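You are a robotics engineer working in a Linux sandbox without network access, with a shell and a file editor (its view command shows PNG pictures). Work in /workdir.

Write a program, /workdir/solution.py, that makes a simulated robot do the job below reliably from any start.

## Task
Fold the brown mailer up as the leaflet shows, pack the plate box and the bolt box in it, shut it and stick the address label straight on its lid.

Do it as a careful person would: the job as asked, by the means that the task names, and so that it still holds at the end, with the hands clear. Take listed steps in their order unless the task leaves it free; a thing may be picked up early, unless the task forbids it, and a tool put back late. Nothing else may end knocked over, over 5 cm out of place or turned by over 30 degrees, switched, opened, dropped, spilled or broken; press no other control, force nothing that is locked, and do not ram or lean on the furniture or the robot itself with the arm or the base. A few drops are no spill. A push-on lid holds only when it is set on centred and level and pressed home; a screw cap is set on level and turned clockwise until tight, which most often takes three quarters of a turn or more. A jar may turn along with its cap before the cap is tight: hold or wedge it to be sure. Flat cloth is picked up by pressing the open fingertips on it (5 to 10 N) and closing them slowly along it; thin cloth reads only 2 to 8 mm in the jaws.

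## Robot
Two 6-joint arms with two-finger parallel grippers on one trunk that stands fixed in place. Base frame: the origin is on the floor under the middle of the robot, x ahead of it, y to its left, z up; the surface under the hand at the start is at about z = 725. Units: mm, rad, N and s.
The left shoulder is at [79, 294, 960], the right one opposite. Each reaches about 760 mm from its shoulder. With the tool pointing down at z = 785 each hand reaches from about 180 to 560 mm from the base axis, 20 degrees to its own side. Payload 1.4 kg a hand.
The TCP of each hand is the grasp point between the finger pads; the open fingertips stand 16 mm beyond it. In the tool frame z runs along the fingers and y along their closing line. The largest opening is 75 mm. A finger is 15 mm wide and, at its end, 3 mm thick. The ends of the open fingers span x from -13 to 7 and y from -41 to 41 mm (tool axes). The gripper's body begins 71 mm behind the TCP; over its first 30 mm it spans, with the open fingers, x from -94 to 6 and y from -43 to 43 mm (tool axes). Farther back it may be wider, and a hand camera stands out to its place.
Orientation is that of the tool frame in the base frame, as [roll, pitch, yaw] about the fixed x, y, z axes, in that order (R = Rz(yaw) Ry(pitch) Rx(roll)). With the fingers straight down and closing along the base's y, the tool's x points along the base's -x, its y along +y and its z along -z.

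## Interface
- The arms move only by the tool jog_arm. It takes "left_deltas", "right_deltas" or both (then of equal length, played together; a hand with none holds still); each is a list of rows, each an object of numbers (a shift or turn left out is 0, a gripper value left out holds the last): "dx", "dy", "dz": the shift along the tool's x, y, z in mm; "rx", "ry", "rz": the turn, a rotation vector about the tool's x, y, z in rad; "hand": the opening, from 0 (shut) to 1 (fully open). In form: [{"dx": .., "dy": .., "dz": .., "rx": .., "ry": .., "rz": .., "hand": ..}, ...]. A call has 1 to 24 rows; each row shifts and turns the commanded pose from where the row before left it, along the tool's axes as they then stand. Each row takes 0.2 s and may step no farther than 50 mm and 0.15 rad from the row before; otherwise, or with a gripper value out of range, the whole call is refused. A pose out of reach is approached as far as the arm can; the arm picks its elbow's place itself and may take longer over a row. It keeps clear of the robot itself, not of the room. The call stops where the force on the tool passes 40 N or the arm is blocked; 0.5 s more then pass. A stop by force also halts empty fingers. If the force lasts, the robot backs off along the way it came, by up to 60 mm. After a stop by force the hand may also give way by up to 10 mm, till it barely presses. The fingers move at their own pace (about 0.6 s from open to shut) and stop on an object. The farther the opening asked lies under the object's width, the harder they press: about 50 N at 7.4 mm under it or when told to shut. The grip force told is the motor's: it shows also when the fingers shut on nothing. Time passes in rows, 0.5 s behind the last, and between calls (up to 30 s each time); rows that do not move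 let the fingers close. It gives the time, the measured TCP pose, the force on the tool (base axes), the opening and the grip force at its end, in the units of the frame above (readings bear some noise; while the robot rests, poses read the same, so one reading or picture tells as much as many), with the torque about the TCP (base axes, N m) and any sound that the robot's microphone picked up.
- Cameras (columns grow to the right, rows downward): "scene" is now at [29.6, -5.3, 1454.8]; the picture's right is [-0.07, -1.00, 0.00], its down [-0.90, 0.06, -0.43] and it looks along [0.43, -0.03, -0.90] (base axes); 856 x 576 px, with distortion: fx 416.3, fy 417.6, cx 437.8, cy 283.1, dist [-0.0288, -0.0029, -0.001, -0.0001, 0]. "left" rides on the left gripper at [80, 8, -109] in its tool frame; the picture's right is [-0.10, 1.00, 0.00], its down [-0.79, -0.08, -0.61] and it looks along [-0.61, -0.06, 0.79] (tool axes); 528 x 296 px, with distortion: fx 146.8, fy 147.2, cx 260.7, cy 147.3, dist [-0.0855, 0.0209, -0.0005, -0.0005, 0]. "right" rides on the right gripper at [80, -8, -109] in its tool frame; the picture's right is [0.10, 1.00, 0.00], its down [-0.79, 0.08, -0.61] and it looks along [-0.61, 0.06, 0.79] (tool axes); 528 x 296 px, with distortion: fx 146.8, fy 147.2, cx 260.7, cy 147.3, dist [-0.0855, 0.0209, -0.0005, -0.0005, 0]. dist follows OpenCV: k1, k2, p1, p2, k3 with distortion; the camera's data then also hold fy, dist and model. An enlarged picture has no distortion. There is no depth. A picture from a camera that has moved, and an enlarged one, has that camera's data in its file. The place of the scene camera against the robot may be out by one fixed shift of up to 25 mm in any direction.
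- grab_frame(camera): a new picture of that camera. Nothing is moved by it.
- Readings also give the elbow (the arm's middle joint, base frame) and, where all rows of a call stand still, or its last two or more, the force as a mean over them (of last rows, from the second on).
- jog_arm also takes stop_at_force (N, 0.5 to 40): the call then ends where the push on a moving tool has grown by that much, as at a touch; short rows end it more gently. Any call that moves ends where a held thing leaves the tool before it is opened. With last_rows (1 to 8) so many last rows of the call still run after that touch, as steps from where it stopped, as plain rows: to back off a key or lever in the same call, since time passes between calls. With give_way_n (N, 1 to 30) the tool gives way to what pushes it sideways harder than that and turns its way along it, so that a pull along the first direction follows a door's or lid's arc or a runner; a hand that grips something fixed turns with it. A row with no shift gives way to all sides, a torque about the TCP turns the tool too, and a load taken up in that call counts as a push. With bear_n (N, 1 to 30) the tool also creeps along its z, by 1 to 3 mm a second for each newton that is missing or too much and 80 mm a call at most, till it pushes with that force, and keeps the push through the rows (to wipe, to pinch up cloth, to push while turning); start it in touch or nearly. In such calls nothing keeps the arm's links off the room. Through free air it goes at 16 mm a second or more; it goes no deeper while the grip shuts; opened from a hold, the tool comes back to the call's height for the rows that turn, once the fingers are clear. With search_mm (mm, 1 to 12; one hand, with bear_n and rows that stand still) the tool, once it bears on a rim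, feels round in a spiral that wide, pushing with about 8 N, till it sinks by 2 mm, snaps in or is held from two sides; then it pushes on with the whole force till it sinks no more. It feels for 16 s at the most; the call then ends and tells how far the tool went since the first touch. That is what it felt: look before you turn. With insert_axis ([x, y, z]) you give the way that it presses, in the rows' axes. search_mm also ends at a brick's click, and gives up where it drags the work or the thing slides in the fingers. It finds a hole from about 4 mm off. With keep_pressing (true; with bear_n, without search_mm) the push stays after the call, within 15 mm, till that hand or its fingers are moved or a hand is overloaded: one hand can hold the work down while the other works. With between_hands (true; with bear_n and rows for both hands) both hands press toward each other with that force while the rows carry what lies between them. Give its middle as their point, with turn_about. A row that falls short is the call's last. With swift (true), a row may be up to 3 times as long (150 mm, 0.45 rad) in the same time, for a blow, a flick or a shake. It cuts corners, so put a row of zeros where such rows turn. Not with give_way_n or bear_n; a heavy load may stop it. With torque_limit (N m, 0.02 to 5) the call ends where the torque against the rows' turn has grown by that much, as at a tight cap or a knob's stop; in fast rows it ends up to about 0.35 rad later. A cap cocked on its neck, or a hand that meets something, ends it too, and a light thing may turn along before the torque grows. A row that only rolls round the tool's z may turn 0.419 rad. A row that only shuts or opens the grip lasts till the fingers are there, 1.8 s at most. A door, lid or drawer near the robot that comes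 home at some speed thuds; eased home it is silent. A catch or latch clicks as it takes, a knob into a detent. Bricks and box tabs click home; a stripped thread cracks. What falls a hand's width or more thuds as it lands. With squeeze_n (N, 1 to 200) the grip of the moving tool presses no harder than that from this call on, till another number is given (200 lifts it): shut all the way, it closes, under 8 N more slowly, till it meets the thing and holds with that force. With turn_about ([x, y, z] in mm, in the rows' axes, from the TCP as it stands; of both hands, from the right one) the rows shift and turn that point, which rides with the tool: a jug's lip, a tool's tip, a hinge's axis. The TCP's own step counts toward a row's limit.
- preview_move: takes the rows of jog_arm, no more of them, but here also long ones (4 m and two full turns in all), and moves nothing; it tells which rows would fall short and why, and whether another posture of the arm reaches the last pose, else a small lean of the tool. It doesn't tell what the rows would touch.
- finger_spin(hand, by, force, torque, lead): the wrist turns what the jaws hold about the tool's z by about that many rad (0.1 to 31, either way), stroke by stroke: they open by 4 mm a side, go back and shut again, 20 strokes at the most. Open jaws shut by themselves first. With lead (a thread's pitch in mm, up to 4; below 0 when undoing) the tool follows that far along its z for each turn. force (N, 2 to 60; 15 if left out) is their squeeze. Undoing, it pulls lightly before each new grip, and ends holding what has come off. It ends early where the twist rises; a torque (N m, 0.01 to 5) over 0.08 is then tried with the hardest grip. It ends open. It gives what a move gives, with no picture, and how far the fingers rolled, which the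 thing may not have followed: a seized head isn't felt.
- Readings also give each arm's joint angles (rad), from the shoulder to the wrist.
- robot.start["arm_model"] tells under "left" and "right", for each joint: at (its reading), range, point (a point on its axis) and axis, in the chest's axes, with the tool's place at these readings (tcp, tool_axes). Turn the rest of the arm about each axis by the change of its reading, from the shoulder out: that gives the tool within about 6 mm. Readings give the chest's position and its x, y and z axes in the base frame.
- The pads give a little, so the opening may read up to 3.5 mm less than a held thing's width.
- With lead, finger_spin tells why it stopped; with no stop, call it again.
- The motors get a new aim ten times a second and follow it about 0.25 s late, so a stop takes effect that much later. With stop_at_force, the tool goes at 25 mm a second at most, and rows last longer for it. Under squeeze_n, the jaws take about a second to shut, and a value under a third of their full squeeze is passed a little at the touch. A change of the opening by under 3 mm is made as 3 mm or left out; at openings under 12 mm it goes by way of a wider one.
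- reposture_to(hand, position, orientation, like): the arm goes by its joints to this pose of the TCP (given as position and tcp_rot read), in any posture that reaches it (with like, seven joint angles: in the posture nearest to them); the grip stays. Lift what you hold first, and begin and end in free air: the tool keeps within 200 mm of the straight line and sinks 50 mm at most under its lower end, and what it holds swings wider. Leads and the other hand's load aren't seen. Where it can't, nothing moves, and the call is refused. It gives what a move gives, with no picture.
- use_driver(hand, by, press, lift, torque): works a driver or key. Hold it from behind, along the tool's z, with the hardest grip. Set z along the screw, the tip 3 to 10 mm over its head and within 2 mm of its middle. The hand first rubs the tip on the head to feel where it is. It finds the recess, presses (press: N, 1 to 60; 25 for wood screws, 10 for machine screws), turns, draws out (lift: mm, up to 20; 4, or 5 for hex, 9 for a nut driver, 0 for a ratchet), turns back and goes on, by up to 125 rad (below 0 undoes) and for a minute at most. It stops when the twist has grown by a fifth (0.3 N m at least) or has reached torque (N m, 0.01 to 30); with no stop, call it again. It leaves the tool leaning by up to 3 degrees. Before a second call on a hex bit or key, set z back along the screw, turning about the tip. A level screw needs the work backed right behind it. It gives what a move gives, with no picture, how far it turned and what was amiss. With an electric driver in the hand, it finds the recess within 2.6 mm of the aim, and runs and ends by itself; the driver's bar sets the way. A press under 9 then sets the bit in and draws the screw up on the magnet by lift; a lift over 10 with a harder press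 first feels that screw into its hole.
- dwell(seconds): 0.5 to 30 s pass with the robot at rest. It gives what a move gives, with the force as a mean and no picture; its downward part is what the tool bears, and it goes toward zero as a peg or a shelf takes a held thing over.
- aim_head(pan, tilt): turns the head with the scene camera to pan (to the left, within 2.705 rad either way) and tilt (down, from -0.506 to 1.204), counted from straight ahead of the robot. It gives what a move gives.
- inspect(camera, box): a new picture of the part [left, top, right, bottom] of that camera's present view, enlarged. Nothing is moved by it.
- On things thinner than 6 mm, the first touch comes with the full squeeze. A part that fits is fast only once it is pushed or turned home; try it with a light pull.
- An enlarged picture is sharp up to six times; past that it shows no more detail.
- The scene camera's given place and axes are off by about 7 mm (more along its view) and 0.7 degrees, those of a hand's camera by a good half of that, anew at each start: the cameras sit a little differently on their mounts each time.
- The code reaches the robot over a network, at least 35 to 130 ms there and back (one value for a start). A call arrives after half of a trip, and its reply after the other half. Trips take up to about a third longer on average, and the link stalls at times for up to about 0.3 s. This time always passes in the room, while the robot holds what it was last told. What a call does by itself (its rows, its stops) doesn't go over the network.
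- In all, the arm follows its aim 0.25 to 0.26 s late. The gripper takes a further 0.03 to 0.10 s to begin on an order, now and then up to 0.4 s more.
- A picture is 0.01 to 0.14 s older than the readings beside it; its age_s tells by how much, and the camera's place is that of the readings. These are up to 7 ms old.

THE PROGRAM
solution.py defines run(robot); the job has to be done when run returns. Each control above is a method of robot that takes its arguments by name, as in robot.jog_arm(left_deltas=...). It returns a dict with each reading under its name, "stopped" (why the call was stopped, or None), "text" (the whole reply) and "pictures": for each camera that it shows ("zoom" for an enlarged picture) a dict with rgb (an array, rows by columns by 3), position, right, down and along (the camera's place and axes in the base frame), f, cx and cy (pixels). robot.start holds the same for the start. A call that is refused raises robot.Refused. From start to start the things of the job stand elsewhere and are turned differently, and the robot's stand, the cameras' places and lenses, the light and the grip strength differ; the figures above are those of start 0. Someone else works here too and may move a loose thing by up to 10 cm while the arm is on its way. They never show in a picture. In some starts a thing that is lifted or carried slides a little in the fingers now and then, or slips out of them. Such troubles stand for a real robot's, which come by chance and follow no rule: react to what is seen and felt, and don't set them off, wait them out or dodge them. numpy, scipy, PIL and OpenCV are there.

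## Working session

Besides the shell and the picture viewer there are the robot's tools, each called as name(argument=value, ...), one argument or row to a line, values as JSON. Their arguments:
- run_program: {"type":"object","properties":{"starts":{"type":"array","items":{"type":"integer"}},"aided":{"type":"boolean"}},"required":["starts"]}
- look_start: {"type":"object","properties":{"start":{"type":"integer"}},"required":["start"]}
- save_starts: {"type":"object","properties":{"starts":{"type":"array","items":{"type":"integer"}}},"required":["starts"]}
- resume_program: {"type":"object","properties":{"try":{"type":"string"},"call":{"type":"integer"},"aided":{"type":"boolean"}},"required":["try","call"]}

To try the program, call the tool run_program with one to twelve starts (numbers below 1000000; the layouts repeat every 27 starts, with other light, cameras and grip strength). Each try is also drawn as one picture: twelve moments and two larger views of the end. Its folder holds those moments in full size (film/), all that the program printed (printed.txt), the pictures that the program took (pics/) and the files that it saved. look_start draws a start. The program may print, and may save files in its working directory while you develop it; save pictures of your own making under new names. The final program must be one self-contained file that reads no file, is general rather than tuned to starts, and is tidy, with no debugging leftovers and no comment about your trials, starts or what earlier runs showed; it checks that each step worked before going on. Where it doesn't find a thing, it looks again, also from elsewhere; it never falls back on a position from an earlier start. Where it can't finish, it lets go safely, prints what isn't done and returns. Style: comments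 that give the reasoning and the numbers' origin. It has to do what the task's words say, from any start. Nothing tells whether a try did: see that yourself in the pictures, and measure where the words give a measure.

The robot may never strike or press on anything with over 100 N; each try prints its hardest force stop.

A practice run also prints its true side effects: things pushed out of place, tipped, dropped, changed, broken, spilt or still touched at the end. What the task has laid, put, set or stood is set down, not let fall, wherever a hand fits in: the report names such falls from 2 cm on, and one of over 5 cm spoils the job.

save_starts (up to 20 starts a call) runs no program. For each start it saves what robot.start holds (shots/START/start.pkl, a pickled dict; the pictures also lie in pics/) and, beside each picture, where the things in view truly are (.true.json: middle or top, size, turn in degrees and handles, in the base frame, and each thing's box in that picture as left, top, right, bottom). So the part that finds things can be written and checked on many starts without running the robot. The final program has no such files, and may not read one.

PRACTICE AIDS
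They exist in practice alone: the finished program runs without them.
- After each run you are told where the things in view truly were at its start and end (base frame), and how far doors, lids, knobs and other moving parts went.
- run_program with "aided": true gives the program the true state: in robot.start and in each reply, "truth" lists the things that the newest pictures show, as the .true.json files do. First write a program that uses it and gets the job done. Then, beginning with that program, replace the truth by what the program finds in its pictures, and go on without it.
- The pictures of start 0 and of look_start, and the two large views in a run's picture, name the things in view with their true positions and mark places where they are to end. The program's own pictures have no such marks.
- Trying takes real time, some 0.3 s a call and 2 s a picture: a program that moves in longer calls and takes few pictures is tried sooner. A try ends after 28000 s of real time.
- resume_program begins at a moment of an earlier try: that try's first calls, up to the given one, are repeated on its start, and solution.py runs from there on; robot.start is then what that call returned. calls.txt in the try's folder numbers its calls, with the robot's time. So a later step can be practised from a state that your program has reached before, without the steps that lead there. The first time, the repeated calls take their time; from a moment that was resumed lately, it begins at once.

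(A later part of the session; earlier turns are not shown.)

```bash
cd /workdir && cat src/m_job.py; sed -n '/^class Calibration/,$p' src/d_see.py
```

```text
# ---------------------------------------------------------------- the job

# Where fingertips may stand on the card: x from, to, y from, to.
BASE = (-100, 100, -58, 58)
FLAPS = {"left": (-168, -110, -58, 58), "right": (110, 168, -58, 58)}


def stack(aims):
    return np.array([a.tcp for a in aims]), np.array([a.R for a in aims])


def together(*works):
    return {hand: sum((work.get(hand, []) for work in works), []) for hand in HANDS if any(hand in work for work in works)}


def apart(a, b):
    """How far two frames differ (mm), with a degree as the 2 mm that it makes at the box's corners."""
    return np.linalg.norm(a.origin - b.origin) + 2 * abs(wrap(a.yaw - b.yaw))


def sweep(name, low, high, step=20):
    return [{name: angle} for angle in np.arange(low, high + 1, step)]


class Job:
    def __init__(self, robot):
        self.robot, self.rig = robot, Rig(robot)
        self.table, self.edge = 725.0, 0.0
        self.mailer, self.angles = None, dict.fromkeys(CREASES, np.float64(0))
        self.blocks, self.things = {}, {}
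        self.holding, self.locked, self.packed, self.tried = None, set(), set(), []
        self.scene, self.scene_error = robot.start["pictures"]["scene"], (np.eye(3), np.zeros(3))

    # ------------------------------------------------------------ looking

    def view(self, camera, points=None, hidden_by=None):
        """A new picture; with `points` an enlarged one of the part that shows them."""
        rig = self.rig
        error = self.scene_error if camera == "scene" else rig.camera_error(camera, rig.read(camera))
        balls = [rig.balls(h, rig.here(h)) for h in HANDS]
        balls = np.vstack([b[0] for b in balls]), np.concatenate([b[1] for b in balls])
        if points is None:
            picture = self.robot.grab_frame(camera=camera)["pictures"][camera]
            self.scene = picture if camera == "scene" else self.scene
        else:
            whole = View(self.scene, balls, error)
            pixels = whole.project(points)
            low, high = np.maximum(pixels.min(0) - 20, 0), np.minimum(pixels.max(0) + 20, whole.size - 1)
            picture = self.robot.inspect(camera=camera, box=[int(v) for v in (*low, *high)])["pictures"]["zoom"]
        return View(picture, balls, error, hidden_by)

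    def search(self, view):
        """Searches the whole view for the mailer, first within 60 degrees of its last turn; a shut box only
        there, as it looks the same either way round. Gives its place and the share of its outline that shows."""
        turns = [] if self.mailer is None else [self.mailer.yaw + np.arange(-60, 61, 4)]
        best = None, -1
        for yaws in turns + [range(-180, 180, 4)] * int(self.bent("lid") < 45):
            card = Card(locate_card(view, self.angles, self.table, yaws), self.angles)
            card, found, _ = fit_card([view], card, {"place": (15, 4), "camera": (3, 0.3)}, (8, 6, 4, 3, 3))
            self.note(f"search {share(found):.2f} {card.frame.origin} {card.frame.yaw:.0f}")
            best = max(best, (card.frame, share(found)), key=lambda option: option[1])
            if best[1] > 0.5:
                break
        return best

    def find_mailer(self):
        """Searches with the hands out of the way, and with the head turned otherwise if that is not enough."""
        for pan, tilt in ((0.08, 1.05), (0.08, 0.9), (-0.3, 1.05), (0.45, 1.05)):
            self.robot.aim_head(pan=pan, tilt=tilt)
            frame, matched = self.search(self.view("scene"))
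            if matched > 0.5:
                self.mailer = frame
                return
        raise GiveUp("the mailer is not to be seen")

    def approach(self, hand, aim):
        """Takes the hand to an aim in the mailer's frame. A mailer that no hand holds may be moved meanwhile."""
        self.travel(hand, aim.placed(self.mailer))
        if self.holding or self.dry:
            return
        view = self.view("scene")
        here = share(fit_card([view], Card(self.mailer, self.angles), {"place": (1.5, 0.5)}, (3, 3))[1])
        self.note(f"approach {here:.2f}")
        if here < 0.6:
            frame, there = self.search(view)
            moved = there > here + 0.1 and apart(frame, self.mailer) > 8
            self.mailer = frame if moved else self.mailer
            if moved or here < 0.3:
                raise Blocked("the mailer is not where it was")

    def look(self, *doubts, place=(6, 2)):
        """Measures the mailer anew. Each doubt is a list of shapes that some creases may have by now;
        `place` says how far (mm, degrees) it may have moved. Gives the share of its outline that was found."""
        region = self.mailer(np.vstack([card_points({**self.angles, **shape}) for shapes in ([{}], *doubts) for shape in shapes]))
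        view = self.view("scene", np.vstack([region + 20 * way for way in np.r_[np.eye(3), -np.eye(3)][[0, 1, 3, 4]]]))
        slack = {"place": place, "camera": (0.7, 0.1), **{name: 2.5 for name in CREASES if name not in locked_shape(self.locked)}}
        card, found, _ = fit_card([view], Card(self.mailer, self.angles), slack, (40, 30, 20, 12, 8, 5, 4, 4))
        for shapes in doubts:
            card = likeliest(view, card, shapes)
        if doubts:
            card, found, _ = fit_card([view], card, {**slack, "place": (3, 1)}, (8, 5, 4, 4))
        self.note(f"look share {share(found):.2f} moved {self.mailer.local(card.frame.origin)[:2]} {card.frame.yaw - self.mailer.yaw:.1f}")
        self.shown(view, card, doubts)
        self.mailer, self.angles = card.frame, {**card.angles, **locked_shape(self.locked)}
        return share(found)

    def shown(self, view, card, doubts):
        pass

    def viewpoints(self, hand, count, seed):
        """Poses over the blank whose pictures show much of its outline, with the wrist as varied as can be."""
        random, tree, outline = np.random.default_rng(seed), self.obstacles(), self.mailer(card_points({}))
        options = []
        while len(options) < 150:
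            R = pointing(random.uniform(-180, 180), random.uniform(0, 55), random.uniform(-180, 180))
            aim = Aim(self.mailer(random.uniform(-200, 200), random.uniform(-130, 250), random.uniform(60, 140)), R, 0)
            # The hand's camera sits 80 mm out and 109 mm back, and looks 38 degrees across the fingers.
            sight = unit(outline - aim.tcp - R @ vec(80, 0, -109)) @ R
            shown = (np.abs(sight @ vec(0.79, 0, 0.61)) < 0.85 * (sight @ vec(-0.61, 0, 0.79))) & (sight[:, 0] > -0.85)
            if shown.mean() > 0.55 and self.reach(hand, [aim]) > 0.2 and self.clearance(hand, [aim], tree)[0] > 50:
                options.append(aim)
        joints = self.rig.arms[hand].solve(*stack(options))[0]
        chosen = [int(np.argmax([a.point[2] - 200 * a.R[2, 2] for a in options]))]
        while len(chosen) < count:
            chosen.append(np.linalg.norm(joints[:, None] - joints[chosen], axis=2).min(1).argmax())
        return [options[chosen[0]]] + [options[i] for i in sorted(chosen[1:], key=lambda i: joints[i, 5])]

    def calibrate(self, seed):
        """Lets each hand look at the flat blank and touch it. Tells whether the blank lay still meanwhile."""
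        calibration, first = Calibration(self.rig, self.mailer), self.mailer
        for hand in HANDS:
            count = 0
            for aim in self.viewpoints(hand, 8, seed):
                self.travel(hand, aim)
                self.rig.wait(0.5)
                view = self.view(hand)
                _, found, covariance = fit_card([view], Card(self.mailer, {}), {"camera": (15, 5)}, (25, 25, 16, 12, 8, 5, 4, 3, 3))
                if share(found) > 0.65:
                    misses = calibration.add_view(hand, view, covariance[-6:, -6:])
                    self.mailer, count = calibration.frame(), count + 1
            if count < 5:
                return False
            # Pictures leave some doubt how far the camera is behind the fingertips; a touch settles it.
            spots = [(x, 0) for x in range(-200, 201, 25)] + [(x, y) for x in (-70, 0, 70) for y in range(-90, 271, 30)]
            spot = max((Aim(self.mailer(x, y, CARD), pointing(0, 0, 180), 0) for x, y in spots),
                       key=lambda a: min(self.reach(hand, [a]), (a.point[0] - self.edge) / 100))
            self.travel(hand, spot.moved(25 * UP))
            self.rig.touch(hand, spot)
            misses = calibration.add_touch(hand)
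            self.mailer = calibration.frame()
            self.let_go(hand)
            self.park()
        if apart(self.search(self.view("scene"))[0], first) > 5:
            return False
        view = self.view("scene", self.mailer(card_points({})))
        found = fit_card([view], Card(self.mailer, {}), {"camera": (15, 1)}, (40, 30, 16, 12, 8, 5, 4, 3, 3))[1]
        self.scene_error = view.error()
        self.note(f"calibrated misses {misses * 10} scene {share(found):.2f} {view.eye - view.told[0]} {calibration.found * 10}")
        return True

    # ------------------------------------------------------------ getting about

    def obstacles(self, card=True):
        clouds = list(self.things.values()) + ([self.mailer(card_points(self.angles))] if card and self.mailer is not None else [])
        return cKDTree(np.vstack(clouds + [np.zeros(3)]))

    def clearance(self, hand, aims, tree, table=True):
        """For each aim the arm's least distance from things, table, robot and other arm."""
        opening = self.rig.opening(hand) if aims[-1].opening is None else aims[-1].opening
        centres, radii = balls = arm_balls(self.rig.arms[hand], *stack(aims), opening)
        free = np.minimum(tree.query(centres)[0] - 3, centres[..., 2] - self.table + 20 * (not table)) - radii
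        return np.minimum(free.min(-1), gap(balls, self.rig.balls(OTHER[hand])) - 15)

    def reach(self, hand, aims):
        return self.rig.margin(hand, *stack(aims)).min()

    def room(self, hand, aims, names):
        """How much room (mm) aims in the mailer's frame leave to things and to the named panels.
        The distance from the arm's limits counts too, with 100 mm for a radian."""
        arm, aims = self.rig.arms[hand], [a.placed(self.mailer) for a in aims]
        tree = cKDTree(np.vstack([self.mailer(card_points(self.angles, names)), *self.things.values()]))
        commands = map(np.array, zip(*[arm.command(a) for a in aims]))
        balls = [arm_balls(arm, a.tcp, a.R, a.opening) for a in aims]
        free = min((tree.query(centres)[0] - radii).min() for centres, radii in balls)
        return min(free, 100 * self.reach(hand, aims), 100 * self.rig.margin(hand, *commands).min())

    def home(self, hand, aside=400):
        return Aim(vec(300, -SIDE[hand] * aside, self.table + 230), pointing(0, 10, 180), self.rig.aims[hand].opening)

    def park(self, aside=400):
        """Takes the hands that hold nothing to the sides, where they hide nothing."""
        for hand in HANDS:
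            if hand != self.holding:
                self.travel(hand, self.home(hand, aside))

    def travel(self, hand, goal):
        """Takes a hand that is clear of everything to `goal`. Where something is in the way, three
        waypoints (near the start, halfway, near the goal) are shifted at random till it is passed."""
        rig, random = self.rig, np.random.default_rng(0)
        if np.linalg.norm(goal.point - rig.aims[hand].point) < 1 and np.allclose(goal.R, rig.aims[hand].R):
            return
        tree = self.obstacles()
        start = Aim(rig.aims[hand].point, rig.aims[hand].R, goal.opening, at=rig.aims[hand].at)
        need = min(20, self.clearance(hand, [start, goal], tree).min() - 1)
        margin = min(0.06, self.reach(hand, [start, goal]) - 0.01)
        direct = rig.glide(hand, start, goal)
        anchors = start, direct[(len(direct) - 1) // 2], goal

        def rate(shifts):
            stops = [start] + [a.moved(shift) for a, shift in zip(anchors, shifts) if shift.any()] + [goal]
            path = [a for one, two in zip(stops, stops[1:]) for a in rig.glide(hand, one, two)]
            lack = np.maximum(need - self.clearance(hand, path, tree), 0) + 300 * np.maximum(margin - rig.margin(hand, *stack(path)), 0)
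            return lack.sum() + 3 * lack.max() + 0.01 * np.abs(shifts).sum(), lack.max(), shifts, path
        best = rate(np.zeros((3, 3)))
        for attempt in range(400):
            if best[1] < 0.5 + attempt / 100:
                break
            change = random.normal((0, 0, 0.5), 1, (3, 3)) * random.choice((10, 30, 60)) * (random.random((3, 1)) < 0.6)
            best = min(best, rate(best[2] * (random.random() > 0.1) + change), key=lambda option: option[0])
        self.note(f"travel {hand} attempt {attempt} lack {best[1]:.0f} need {need:.0f}")
        rig.go({hand: best[3]}, step=45, swing=0.145)
        # In free air a hand whose command is known comes within 4 mm of its aim.
        if hand in rig.adrift or np.linalg.norm(rig.tip(hand, goal.at) - goal.point) > 8:
            self.note(f"reset {hand}")
            rig.reset(hand)
            rig.go({hand: goal})

    def note(self, *text):
        pass
class Calibration:
    """Finds the errors of both arms' readings from hand pictures of the flat blank. The blank's own place
    is part of the answer, so that hands and scene camera end up in one frame."""

    def __init__(self, rig, frame):
        self.rig, self.first, self.shots = rig, frame, []
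        self.slack = np.r_[Arm.SLACK, Arm.SLACK, 15, 15, 1]
        self.found = np.zeros(len(self.slack))

    def frame(self, found=None):
        x, y, yaw = (self.found if found is None else found)[-3:]
        return Frame(self.first.origin + vec(x, y, 0), self.first.yaw + yaw)

    def errors(self, hand, found):
        return found[:-3].reshape(2, -1)[HANDS.index(hand)]

    def add_view(self, hand, view, covariance):
        """Adds a hand picture whose pose has been fitted to the blank."""
        read, eye, R = self.rig.read(hand), self.frame().local(view.eye), self.frame().R.T @ view.R
        # Play in the joints adds about half a millimetre and a fifth of a degree to the picture's own doubt.
        white = np.linalg.inv(np.linalg.cholesky(covariance + np.diag(np.repeat((0.5, 0.2), 3) ** 2)))

        def miss(found):
            (Q, t), frame = self.rig.camera_error(hand, read, self.errors(hand, found)), self.frame(found)
            return white @ np.r_[frame(eye) - Q @ view.told[0] - t, np.degrees(rotvec(frame.R @ R @ (Q @ view.told[1]).T))]
        return self.add(miss)

    def add_touch(self, hand):
        """Adds that the hand's fingertips now stand on the blank."""
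        read = self.rig.read(hand)

        def miss(found):
            p, R = self.rig.arms[hand].true(*read, self.errors(hand, found))
            return vec(((p + R @ TIP)[2] - self.first.origin[2] - CARD) / 0.5)
        return self.add(miss)

    def add(self, miss):
        """Takes in a function that gives a measurement's misses in standard deviations."""
        here = miss(self.found)
        self.shots.append((miss, np.array([miss(self.found + 0.01 * d) - here for d in np.diag(self.slack)]).T / 0.01))
        slopes = np.vstack([slope for _, slope in self.shots])
        for scale in (50, 10, 6, 6):
            misses = [miss(self.found) for miss, _ in self.shots]
            weight = np.concatenate([0 * m + 1 / (1 + m @ m / scale ** 2) for m in misses])
            step = np.linalg.solve((slopes.T * weight) @ slopes + np.eye(len(self.slack)),
                                   (slopes.T * weight) @ np.concatenate(misses) + self.found / self.slack)
            self.found = self.found - step * self.slack
        for hand in HANDS:
            self.rig.arms[hand].errors = self.errors(hand, self.found)
        return np.array([np.linalg.norm(m) for m in misses])
```

```bash
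cd /workdir && cat src/g_moves.py; cat src/c_rig.py
```

```text
# ---------------------------------------------------------------- the folds, as aims in the mailer's frame
#
# A crease keeps about 0.58 of the angle that it is held at for some seconds, so all flaps are overfolded.
# The long creases yield at about 0.33 N m, the wings' at 0.15 and the ears' at 0.05; the forces follow
# from that. Each class has `work`, the aims by hand that decide where the mailer may lie for it.

AWAY = vec(0, 1, 0)


def mirrored(hand, x, y, z, azimuth, tilt, camera, opening=0, force=0):
    """An aim that is given for the left hand, or its mirror image for the right one."""
    if hand == "right":
        x, azimuth, camera = -x, 180 - azimuth, 180 - camera
    return Aim((x, y, z), pointing(azimuth, tilt, camera), opening, -force * UP)


class Pry:
    """Raises a flat flap: one fingertip stands just inside its crease, the other squeezes its cut edge, and
    the hand rolls about the first. The slight roll at the start sets the outer fingertip on the table."""

    def __init__(self, hand, hinge, length, side, lean):
        self.hand, self.hinge, self.length, self.wide = hand, hinge, length, min(length + 18, OPEN)
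        self.R = hinge.astride(90 - 2.3, side, lean)
        self.stand = Aim(hinge.at(0, -max(9, 66 - length), -CARD / 2), self.R, self.wide, at=self.inner(self.wide))
        self.work = {hand: [Aim(self.stand.point, hinge.astride(88 + roll, side, lean), self.wide, -20 * UP, self.stand.at)
                            for roll in (0, 15, 30, 44, 50)]}

    def inner(self, opening):
        return fingertip(self.R, -self.hinge.flat, opening)


class FrontFold:
    """One finger goes under the pried front wall and pushes it over; the other stays ahead of the wall."""

    def __init__(self, hand, first=0, over=142):
        self.hand, side, hinge = hand, vec(-SIDE[hand], 0, 0), crease("front", {}, x=SIDE[hand] * 70)

        def finger(point, attack, force=None):
            R = hinge.astride(attack, side, 38)
            return Aim(point, R, 40, force, fingertip(R, hinge.flat, 40))
        # At about 140 degrees the ears meet the side flaps.
        self.arc = [finger(hinge.at(a, np.interp(a, (20, 60), (52, 45)), np.interp(a, (20, 60), (12, 2.5))), np.interp(a, (50, 130), (60, 90)),
                           np.interp(a, (25, 50), (2, 6)) * hinge.normal(a)) for a in np.linspace(max(first, 32), over, 16)]
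        self.entry = [finger(hinge.at(0, r, -z), 60) for r, z in ((76, 50), (76, 36), (72, 8), (52, 8))]
        if first > 32:
            self.entry = [self.arc[0].moved(out * hinge.along(first) - 10 * hinge.normal(first)) for out in (55, 0)]
        self.out = [finger(hinge.at(a, r, 6), 75) for a, r in ((120, 45), (100, 45), (78, 45), (80, 100))]
        self.work = {hand: self.entry + self.arc[1::2], OTHER[hand]: [mirrored(OTHER[hand], -35, 25, CARD, 120, 12, -90, 62, 22)]}
        self.shapes = [{"front": a} for a in (90, 120, over)]


class BackFold:
    """A pried wing, lightly pinched, is the handle by which lid and back wall are swung over."""

    def __init__(self, hand, angles, over=142):
        self.hand, self.over, self.flat = hand, over, angles["back"] < 15
        self.pries = [Pry(hand, crease(f"{hand} wing", {}, y=y), 54.5, AWAY, lean) for y, lean in ((202, 42), (188, 46), (202, 30))]
        self.entry = [self.grip(0, 0, 50, 76, 30), self.grip(0, 0, 50, 68, 4), self.grip(0, 0, 50, 24, 4)]
        self.pinch = [self.grip(0, 0, opening, 24, 5 + (opening == 0)) for opening in (40, 30, 20, 10, 7, 0)]
        start = 3 if self.flat else min(angles["back"], 62)
        self.first, self.second = self.arc(start, start + 17, 84), self.arc(46, 84, over)
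        if not self.flat:
            # After a fold that fell short the wing stands free in the air.
            spot = crease(f"{hand} wing", angles, y=192).at(angles[f"{hand} wing"], 24)
            self.pinch = [Aim(spot, self.first[0].R, opening) for opening in (50, 20, 0)]
            self.entry = [self.pinch[0].moved(-back * self.first[0].R[:, 2]) for back in (65, 0)]
        # The other hand must be able to stand on the base, and then on its side flap.
        self.work = {hand: self.entry + self.first[::3] + self.second[::-3],
                     OTHER[hand]: [mirrored(OTHER[hand], *stand, 62, 26) for stand in ((0, -25, CARD, 90, 12, -90), (-148, -19, CARD, 0, 24, 0))]}

    def grip(self, angle, force=0.0, opening=0, radius=22, under=None):
        # The wing bends and turns in the pinch on the way, which keeps the wrist within its range.
        lean, bend = np.interp(angle, (0, 20, 85, 125), (26, 20, -25, -42)), np.interp(angle, (0, 70, 142), (27, 24, -12))
        wall, wing = crease("back", {}), crease(f"{self.hand} wing", {"back": angle}, y=192)
        R = wing.astride(bend, wall.along(angle), lean)
        point = wing.at(bend, radius, 2) if under is None else wing.at(0, radius, -under)
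        return Aim(point, R, opening, force * wall.normal(angle), fingertip(R, -wing.normal(bend), opening))

    def arc(self, start, loaded, end):
        return [self.grip(a, np.interp(a, (start, loaded), (0.3, 2.6))) for a in np.linspace(start, end, int((end - start) / 8) + 1)]


class SideRoll:
    """One finger lifts the pried side and bends its inner wall over; then the other finger backs the outer
    wall, and the hand shuts on both. Last, the palm presses the tabs into their slots."""

    def __init__(self, hand, first=0, bent=0):
        """`first` and `bent` are the angles that outer and inner wall have kept from an earlier go."""
        self.hand, self.root = hand, crease(f"{hand} outer", {}, y=29)
        self.entry = [self.finger(self.root.at(0, r, -z), 48, 0) for r, z in ((150, 40), (141, 6), (120, 6))]
        # The inner crease gives by some 25 degrees under the push. The finger moves down the inner wall as
        # soon as it can, lest that wall slip away under it.
        bent = max(bent, 15)
        self.lift = [self.pushing(up, bent + np.interp(up, (0, 25), (9, 25)), 50, np.interp(up, (15, 45), (1.8, 2.2)),
                                  OPEN if first > 15 else np.interp(up, (35, 75), (0, OPEN)), np.interp(up, (15, 45), (50, 32)), np.interp(up, (0, 35), (12, 1)))
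                     for up in np.linspace(max(first, 4), 84, 12)]
        self.bend = [self.pushing(87, over, attack, 150 / radius, OPEN, radius, lean=lean)
                     for over, attack, radius, lean in ((46, 52, 37, 33), (58, 57, 43, 38), (70, 62, 48, 43), (82, 66, 50, 48)) if over > min(bent + 20, 80)]
        self.close = [self.closing(over) for over in (88, 100, 110, 120, 130, 142, 155, 168) if over > min(bent, 115)]
        if bent > 60 and first > 15:
            # A push on so bent an inner wall would bend it on, not raise the outer one.
            self.bend = self.bend * int(bent < 80)
            R = self.root.astride(62, AWAY, 48)
            self.lift = [Aim(self.root.at(up, 48, 2), R, OPEN, 3.5 * self.root.normal(up), fingertip(R, self.root.flat)) for up in np.linspace(min(first, 80), 88, 8)]
        if first > 15:
            self.entry = [self.lift[0].moved(15 * self.root.flat - back * self.lift[0].R[:, 2]) for back in (50, 0)]
        shut = Aim(self.root.at(90, 17, -3.2), self.close[-1].R, 0, at=self.close[-1].at * (1, 0, 1))
        self.palm = shut.tcp + shut.R @ PALM
        rolled = [Aim(self.palm, self.attitude(roll), 20, -24 * UP, PALM) for roll in (0, 22)]
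        self.work = {hand: self.entry + (self.lift + self.bend + self.close)[::2] + rolled}
        self.stand = {OTHER[hand]: [mirrored(OTHER[hand], -59, -25, CARD, 90, 12, -90, 62, 22)]}
        # The back ear lies under the lid's wing, which leaves the hand about one way to fold it.
        self.ear = {hand: [mirrored(hand, -149, 68, 25, 0, 52, -84), mirrored(hand, -64, 48, 25, 49, 52, -35)]}

    def attitude(self, roll):
        return self.root.astride(90 + roll, AWAY, 48)

    def shape(self, up, over):
        """The side's creases with its outer wall at `up` and its inner wall bent by `over` against that."""
        top = np.interp(over, (0, 40, 125, 180), (0, 10, 10, 60))
        return {f"{self.hand} outer": up, f"{self.hand} top": top, f"{self.hand} inner": over - top}

    def finger(self, point, attack, opening, force=None, lean=30):
        R = self.root.astride(attack, AWAY, lean)
        return Aim(point, R, opening, force, fingertip(R, self.root.normal(attack), opening))

    def on_wall(self, up, over, radius, behind=1.0):
        return outside(self.shape(up, over), f"{self.hand} inner", SIDE[self.hand] * (177.4 + radius), 29, behind)

    def pushing(self, up, over, attack, force, opening, radius=50, behind=1.0, lean=30):
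        point, normal = self.on_wall(up, over, radius, behind)
        return self.finger(point, attack, opening, force * normal, lean)

    def closing(self, over):
        """The outer fingertip on the outer wall, with the inner one where it bends the inner wall to `over`."""
        attack, point = np.interp(over, (90, 135, 160), (66, 84, 90)), self.on_wall(88, over, np.interp(over, (85, 140), (51, 43)))[0]
        opening = ((self.root.at(88, 42, CARD / 2) - point) @ self.root.flat) / sin(attack) - 1
        inner = self.finger(point, attack, opening, lean=48)
        at = fingertip(inner.R, self.root.flat, opening)
        return Aim(inner.tcp + inner.R @ at, inner.R, opening, np.interp(over, (110, 170), (-4, 0)) * UP, at)


def front_grip():
    """The right hand's pinch on the front wall. It leans far outwards, clear of lid and wings."""
    hinge = crease("front", {}, x=45)
    return Aim(hinge.at(90, 36), hinge.astride(90, vec(-1, 0, 0), 42), 24)


def side_grip(hand):
    """A pinch on a locked side wall, whose middle lies 3 mm inside its crease."""
    hinge = crease(f"{hand} outer", {}, y=29)
    return Aim(hinge.at(90, 28, -3.2), hinge.astride(90, AWAY, 48), 32)


class WingFold:
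    """The wing is pinched and turned about its crease; a push would fold the lid as well."""

    def __init__(self, hand, angles, over=146):
        self.hand, self.over, self.first = hand, over, angles[f"{hand} wing"]
        self.hinge = crease(f"{hand} wing", angles, y=205)
        self.work = {hand: [self.grip(self.first, 40, 55), self.grip(88, 36, 55)] + [self.grip(a) for a in np.linspace(self.first, over, 6)]}

    def grip(self, angle, opening=0, back=0):
        R = self.hinge.astride(angle, -UP, 45) @ yawed(180)
        return Aim(self.hinge.at(angle, 35) - back * R[:, 2], R, opening)


class TuckFold:
    """The tuck's crease is as stiff as the lid's, so a push would fold the lid instead. The left hand
    pinches the tuck and turns it, while it leans on the lid the other way; then it sets the lid upright."""

    def __init__(self, angles, over=122, back=-45):
        self.angles, lid, first = angles, angles["lid"], angles["tuck"]
        self.entry = [self.grip(lid, first, 0, 50, 78), self.grip(lid, first, 0, 50)]
        self.arc = [self.grip(np.interp(a, (first, over), (lid, back)), a, np.interp(a, (first, first + 40), (0, 5))) for a in np.linspace(first, over, 14)]
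        self.forward = [self.grip(a, over + back - a, force) for a, force in zip(np.linspace(back, 6, 6), (4, 2, 0, -1, -2, -2))]
        self.out = [self.grip(-2, 70)] + [self.grip(-2, 70, 0, 50)] * 3 + [self.grip(-2, 70, 0, 50, 78)]
        self.work = {"left": self.entry + self.arc[1::3] + self.forward[1::2] + self.out[-1:]}

    def grip(self, lid, tuck, force=0.0, opening=0, radius=24):
        hinge = crease("tuck", {**self.angles, "lid": lid}, x=-10)
        aim = Aim(hinge.at(tuck, radius), hinge.astride(tuck, vec(1, 0, 0), 40), opening)
        # Equal and opposite moments at both creases are one force through the lid's middle.
        middle = hinge.at(0, -59)
        return Aim(middle, aim.R, opening, -force * hinge.raised, (middle - aim.tcp) @ aim.R)


class LidFold:
    """One fingertip of the left hand bends the tuck under and the other comes behind the lid. So held, the lid
    is carried down till the tuck is behind the front wall. Then the hand rolls onto the finger on the lid,
    which lets the tuck out, and presses. Only the tuck's spring against the front wall keeps the lid shut,
    so the tuck is bent little farther than the 102 degrees that it takes to pass that wall."""

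    BENT, ROLL, RADIUS, SIDEWAYS = 118, 30, 36, vec(1, 0, 0)

    def __init__(self, angles):
        self.angles, lid, first = angles, angles["lid"], min(angles["tuck"], 100)
        self.entry = self.bending(lid, first, 20, 0, 30)
        self.bend = [self.bending(np.interp(a, (first, self.BENT), (lid, 8)), a, np.interp(a, (100, self.BENT), (20, 0)), np.interp(a, (first, first + 25), (1, 5)))
                     for a in np.linspace(first, self.BENT, 9)]
        self.carry = [self.carrying(a) for a in np.linspace(10, 72, 15)]
        self.roll = [self.pressing(72, aslant, opening) for aslant, opening in ((33, 42), (39, 46), (48, 52), (60, 58), (72, 62))]
        self.press = [self.pressing(a, a, 62) for a in (76, 81, 86, 90)]
        self.work = {"left": [self.entry] + self.bend[::4] + self.carry[::4] + self.roll[::2] + self.press[-1:]}

    def fold(self, lid):
        return crease("tuck", {**self.angles, "lid": lid}, x=5)

    def bending(self, lid, tuck, gap, force, behind=CARD / 2):
        hinge, aslant = self.fold(lid), np.interp(tuck, (70, self.BENT - 10), (5, self.ROLL))
        point, R = hinge.at(tuck, self.RADIUS, behind), hinge.astride(-aslant, self.SIDEWAYS, 45)
        opening = min(((point - hinge.point) @ hinge.raised + CARD / 2 + gap) / cos(aslant) - 2, OPEN)
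        return Aim(point, R, opening, force * unit(hinge.at(0, -118) - point), fingertip(R, hinge.raised, opening))

    def carrying(self, lid):
        # Bearing down shuts the lid, which takes 3.6 N there, and keeps the box from sliding.
        down = np.interp(lid, (20, 60), (6.5, 4.2))
        return self.bending(lid, self.BENT, 0, 0).moved(0, force=-down * UP - max(3.6 - down * sin(lid), 0) / cos(lid) * AWAY)

    def pressing(self, lid, aslant, opening, force=5.5):
        hinge = self.fold(lid)
        R = hinge.astride(-aslant, self.SIDEWAYS, 45)
        return Aim(hinge.at(0, -self.RADIUS, CARD / 2), R, opening, -force * UP, fingertip(R, -hinge.normal(-aslant), opening))


def box_grip(name, lean, end, along):
    """A grip across the box, in its own axes, with the fingertips 5 mm above its underside."""
    R = yawed(end) @ axes(vec(sin(lean), 0, -cos(lean)), vec(1, 0, 0))
    return Aim((along, 0, 5 - SIZES[name][2] / 2), R, SIZES[name][1] + 22, at=fingertip(R, UP) * (1, 0, 1))


def lowering(name):
    """The box's places on its way into the mailer. The fingers are too thick to stand between a box and a
    wall, so the first box goes to the back wall tilted."""
    x, tilt, ys = {"plate box": (-12, 22, (0, 8, 16, 31, 31)), "bolt box": (15, 0, (-14, -22, -23, -18, -18))}[name]
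    floor = CARD + SIZES[name][1] / 2 * sin(tilt) + SIZES[name][2] / 2 * cos(tilt)
    return [Block((x, y, floor + up), turn(vec(np.radians(tilt), 0, 0)), SIZES[name]) for y, up in zip(ys, (80, 40, 20, 3, -1.5))]


# ---------------------------------------------------------------- moving the hands

class Rig:
    """Both arms. The robot takes relative rows only, so the commanded poses are kept here."""

    def __init__(self, robot):
        self.robot, self.reading = robot, robot.start
        chest = np.array(robot.start["chest position"], float)
        self.arms = {h: Arm(robot.start["arm_model"][h], chest) for h in HANDS}
        self.commanded = {h: self.read(h) for h in HANDS}
        self.mounts = {h: (robot.start["pictures"][h]["position"] - self.read(h)[0]) @ self.read(h)[1] for h in HANDS}
        self.aims = {h: self.here(h) for h in HANDS}
        self.clicks, self.adrift = 0, set()

    def read(self, hand):
        return (np.array(self.reading[hand + "_position"], float),
                Rotation.from_euler("xyz", self.reading[hand + "_tcp_rot"]).as_matrix())

    def pose(self, hand):
        return self.arms[hand].true(*self.read(hand))

    def camera_error(self, hand, read, errors=None):
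        """The rigid motion (R, t) from where the hand's camera is said to be to where it is."""
        arm = self.arms[hand]
        errors = arm.errors if errors is None else errors
        p, R = arm.true(*read, errors)
        Q = R @ turn(np.radians(errors[12:])) @ read[1].T
        return Q, p + R @ (self.mounts[hand] + errors[9:12]) - Q @ (read[0] + read[1] @ self.mounts[hand])

    def tip(self, hand, at=TIP):
        p, R = self.pose(hand)
        return p + R @ at

    def here(self, hand, at=TIP):
        return Aim(self.tip(hand, at), self.pose(hand)[1], at=at)

    def force(self, hand):
        """The force on the tool."""
        return np.array(self.reading[hand + "_ft_force"], float)

    def opening(self, hand):
        return self.reading[hand + "_gripper_width"]

    def squeeze(self, hand):
        return self.reading[hand + "_gripper_force"]

    def call(self, control, **arguments):
        try:
            self.reading = getattr(self.robot, control)(**arguments)
        except self.robot.Refused as reason:
            self.aims = {h: self.here(h) for h in HANDS}
            raise Blocked(reason) from None
        self.clicks += self.reading["text"].count("click")

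    def rows(self, goals, step, swing):
        """Cuts the way through `goals` ({hand: (position, attitude, opening)}) into rows.
        Each comes with the commanded poses that it leads to."""
        now, rows = dict(self.commanded), []
        for goal in goals:
            start = dict(now)
            turns = {h: rotvec(start[h][1].T @ goal[h][1]) for h in goal}
            count = int(np.ceil(max(1, *(max(np.linalg.norm(goal[h][0] - start[h][0]) / step,
                                             np.linalg.norm(turns[h]) / swing) - 1e-6 for h in goal))))
            for share in np.arange(1, count + 1) / count:
                row = {}
                for h, (end, _, opening) in goal.items():
                    p, R = start[h][0] + (end - start[h][0]) * share, start[h][1] @ turn(turns[h] * share)
                    delta = np.r_[now[h][1].T @ (p - now[h][0]), rotvec(now[h][1].T @ R)]
                    row[h] = dict(zip(("dx", "dy", "dz", "rx", "ry", "rz"), map(float, delta)))
                    if opening is not None:
                        row[h]["hand"] = float(np.clip(opening / OPEN, 0, 1))
                    now[h] = p, R
                rows.append((row, dict(now)))
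        return rows

    def send(self, goals, step, swing, batch=24, **options):
        """Plays `goals`. If it is stopped, it gives the reason and the goals (for both hands) that are left."""
        rows = self.rows(goals, step, swing)
        for first in range(0, len(rows), batch):
            part = rows[first:first + batch]
            self.call("jog_arm", **{h + "_deltas": [row[h] for row, _ in part] for h in part[0][0]}, **options)
            reason = self.reading["stopped"] or "".join(re.findall(r"\w+ hand out of reach.*?row \d+", self.reading["text"])[:1])
            if reason:
                # A stop changes the commands of both hands, and so does a row that falls short.
                self.reckon()
                return reason, [{h: (*poses[h], OPEN * row[h]["hand"] if "hand" in row.get(h, ()) else None) for h in HANDS}
                                for row, poses in rows[first + int(re.search(r"row (\d+)", reason)[1]) - 1:]]
            self.commanded = part[-1][1]
        return None, []

    def go(self, paths, step=30.0, swing=0.13, **options):
        """Plays {hand: aim or list of aims} together, `step` mm and `swing` rad a row at the most."""
        paths = {h: path if isinstance(path, list) else [path] for h, path in paths.items()}
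        aims = [{h: path[min(i, len(path) - 1)] for h, path in paths.items()} for i in range(max(map(len, paths.values())))]
        goals, left = [{h: (*self.arms[h].command(a), a.opening) for h, a in both.items()} for both in aims], np.inf
        while True:
            reason, goals = self.send(goals, step, swing, **options)
            if not reason:
                return self.aims.update(aims[-1])
            # A pressing finger that slips on the card can jolt the force reading past its limit, and card may spring
            # out from between the fingers. Neither is a reason to give up, unless the move gets no farther.
            hand = re.search(r"(left|right) hand", reason)[1]
            pressing = any(a.force.any() for a in [self.aims[hand], *paths.get(hand, ())])
            go_on = len(goals) < left - 1 and ("held thing" in reason or pressing and "reach" not in reason)
            # A stop takes the load off both arms; the one that held the card down gets it back first.
            for h in HANDS:
                if self.aims[h].force[2] < -10 and (go_on or h != hand):
                    self.send([{h: (*goals[0][h][:2], None)}], 10, swing)
            if not go_on:
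                self.aims = {h: self.here(h) for h in HANDS}
                raise Blocked(reason)
            step, left = min(step, 12), len(goals)

    def reckon(self):
        """Works out the hands' commands, roughly: the load that is read stems from how far each joint trails
        them. A newton of noise makes 6 mm, so several readings are taken."""
        loads = []
        for seconds in [1.5] + [0.5] * 9:
            self.wait(seconds)
            loads.append([(self.force(hand), self.reading[hand + "_wrist_torque"]) for hand in HANDS])
        for hand, (force, torque) in zip(HANDS, np.mean(loads, 0)):
            arm, (p, R) = self.arms[hand], self.read(hand)
            q = arm.solve(p, R, False)[0]
            p0, R0, pts, axs = arm.chain(q)
            torques = np.cross(axs, p0 - pts) @ force / 1000 + axs @ torque
            p1, R1 = arm.chain(q - torques / arm.STIFFNESS / 1.06)[:2]
            self.commanded[hand] = p + p1 - p0, R1 @ R0.T @ R
        self.adrift = set(HANDS)

    def reset(self, hand):
        """Gives a hand in free air its present pose as its command, which is then known exactly again."""
        pose = self.read(hand)
        self.call("reposture_to", hand=hand, position=self.reading[hand + "_position"],
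                  orientation=self.reading[hand + "_tcp_rot"], like=self.reading[hand + "_joint angles"])
        self.commanded[hand] = pose
        self.adrift.discard(hand)

    def settle(self, hand, aim):
        """Goes to an aim in free air and makes up for sag and friction. Gives a function that does so for
        other aims nearby."""
        shift, spin = np.zeros(3), np.zeros(3)
        mend = lambda a: Aim(a.point + shift, turn(spin) @ a.R, a.opening, a.force, a.at)
        for _ in range(4):
            self.go({hand: mend(aim)}, step=15)
            miss, twist = aim.point - self.tip(hand, aim.at), rotvec(aim.R @ self.pose(hand)[1].T)
            if np.linalg.norm(miss) < 1.2 and np.linalg.norm(twist) < 0.012:
                break
            shift, spin = np.clip(shift + 0.8 * miss, -15, 15), np.clip(spin + 0.8 * twist, -0.08, 0.08)
        return mend

    def wait(self, seconds):
        self.call("dwell", seconds=seconds)

    def touch(self, hand, aim):
        """Lowers the tool point from where it is onto the surface at `aim`; gives the height read there."""
        self.go({hand: [aim.moved(12 * UP), aim.moved(-2 * UP), aim.moved(-4 * UP, force=-3 * UP)]}, step=7)
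        return self.tip(hand, aim.at)[2]

    def press(self, hand, aim, force):
        """Stands the hand on `aim` with a downward force. The arm is stiff that way, so the full force is
        fed forward from the pose read in a light touch, not from the pose aimed at."""
        self.go({hand: [aim.moved(6 * UP), aim, aim.moved(0, force=-9 * UP)]}, step=8)
        self.go({hand: self.here(hand, aim.at).moved(0, aim.opening, -force * UP)}, step=6)

    def balls(self, hand, aim=None, opening=None):
        aim = aim or self.aims[hand]
        return arm_balls(self.arms[hand], aim.tcp, aim.R, self.opening(hand) if opening is None else opening)

    def margin(self, hand, p, R):
        """How far poses are from the arm's limits (rad). The robot refuses poses with any part of the
        hand within 170 mm of the trunk's middle plane; 100 mm from there count as one radian."""
        balls = hand_balls(OPEN)
        ahead = (p[..., None, 0] + R[..., 0, :] @ balls[:, :3].T - balls[:, 3]).min(-1)
        return np.minimum(self.arms[hand].solve(p, R)[1], (ahead - 160) / 100)

    def glide(self, hand, start, end):
        """Waypoints from one aim to another with all joints turning evenly, which keeps off their limits."""
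        arm = self.arms[hand]
        a, b = arm.solve(start.tcp, start.R)[0], arm.solve(end.tcp, end.R)[0]
        poses = [arm.place(q) for q in np.linspace(a, b, int(max(np.abs(b - a).max() / 0.1, np.linalg.norm(end.tcp - start.tcp) / 25)) + 2)[1:-1]]
        return [Aim(p + R @ TIP, R, end.opening) for p, R in poses] + [end]
```

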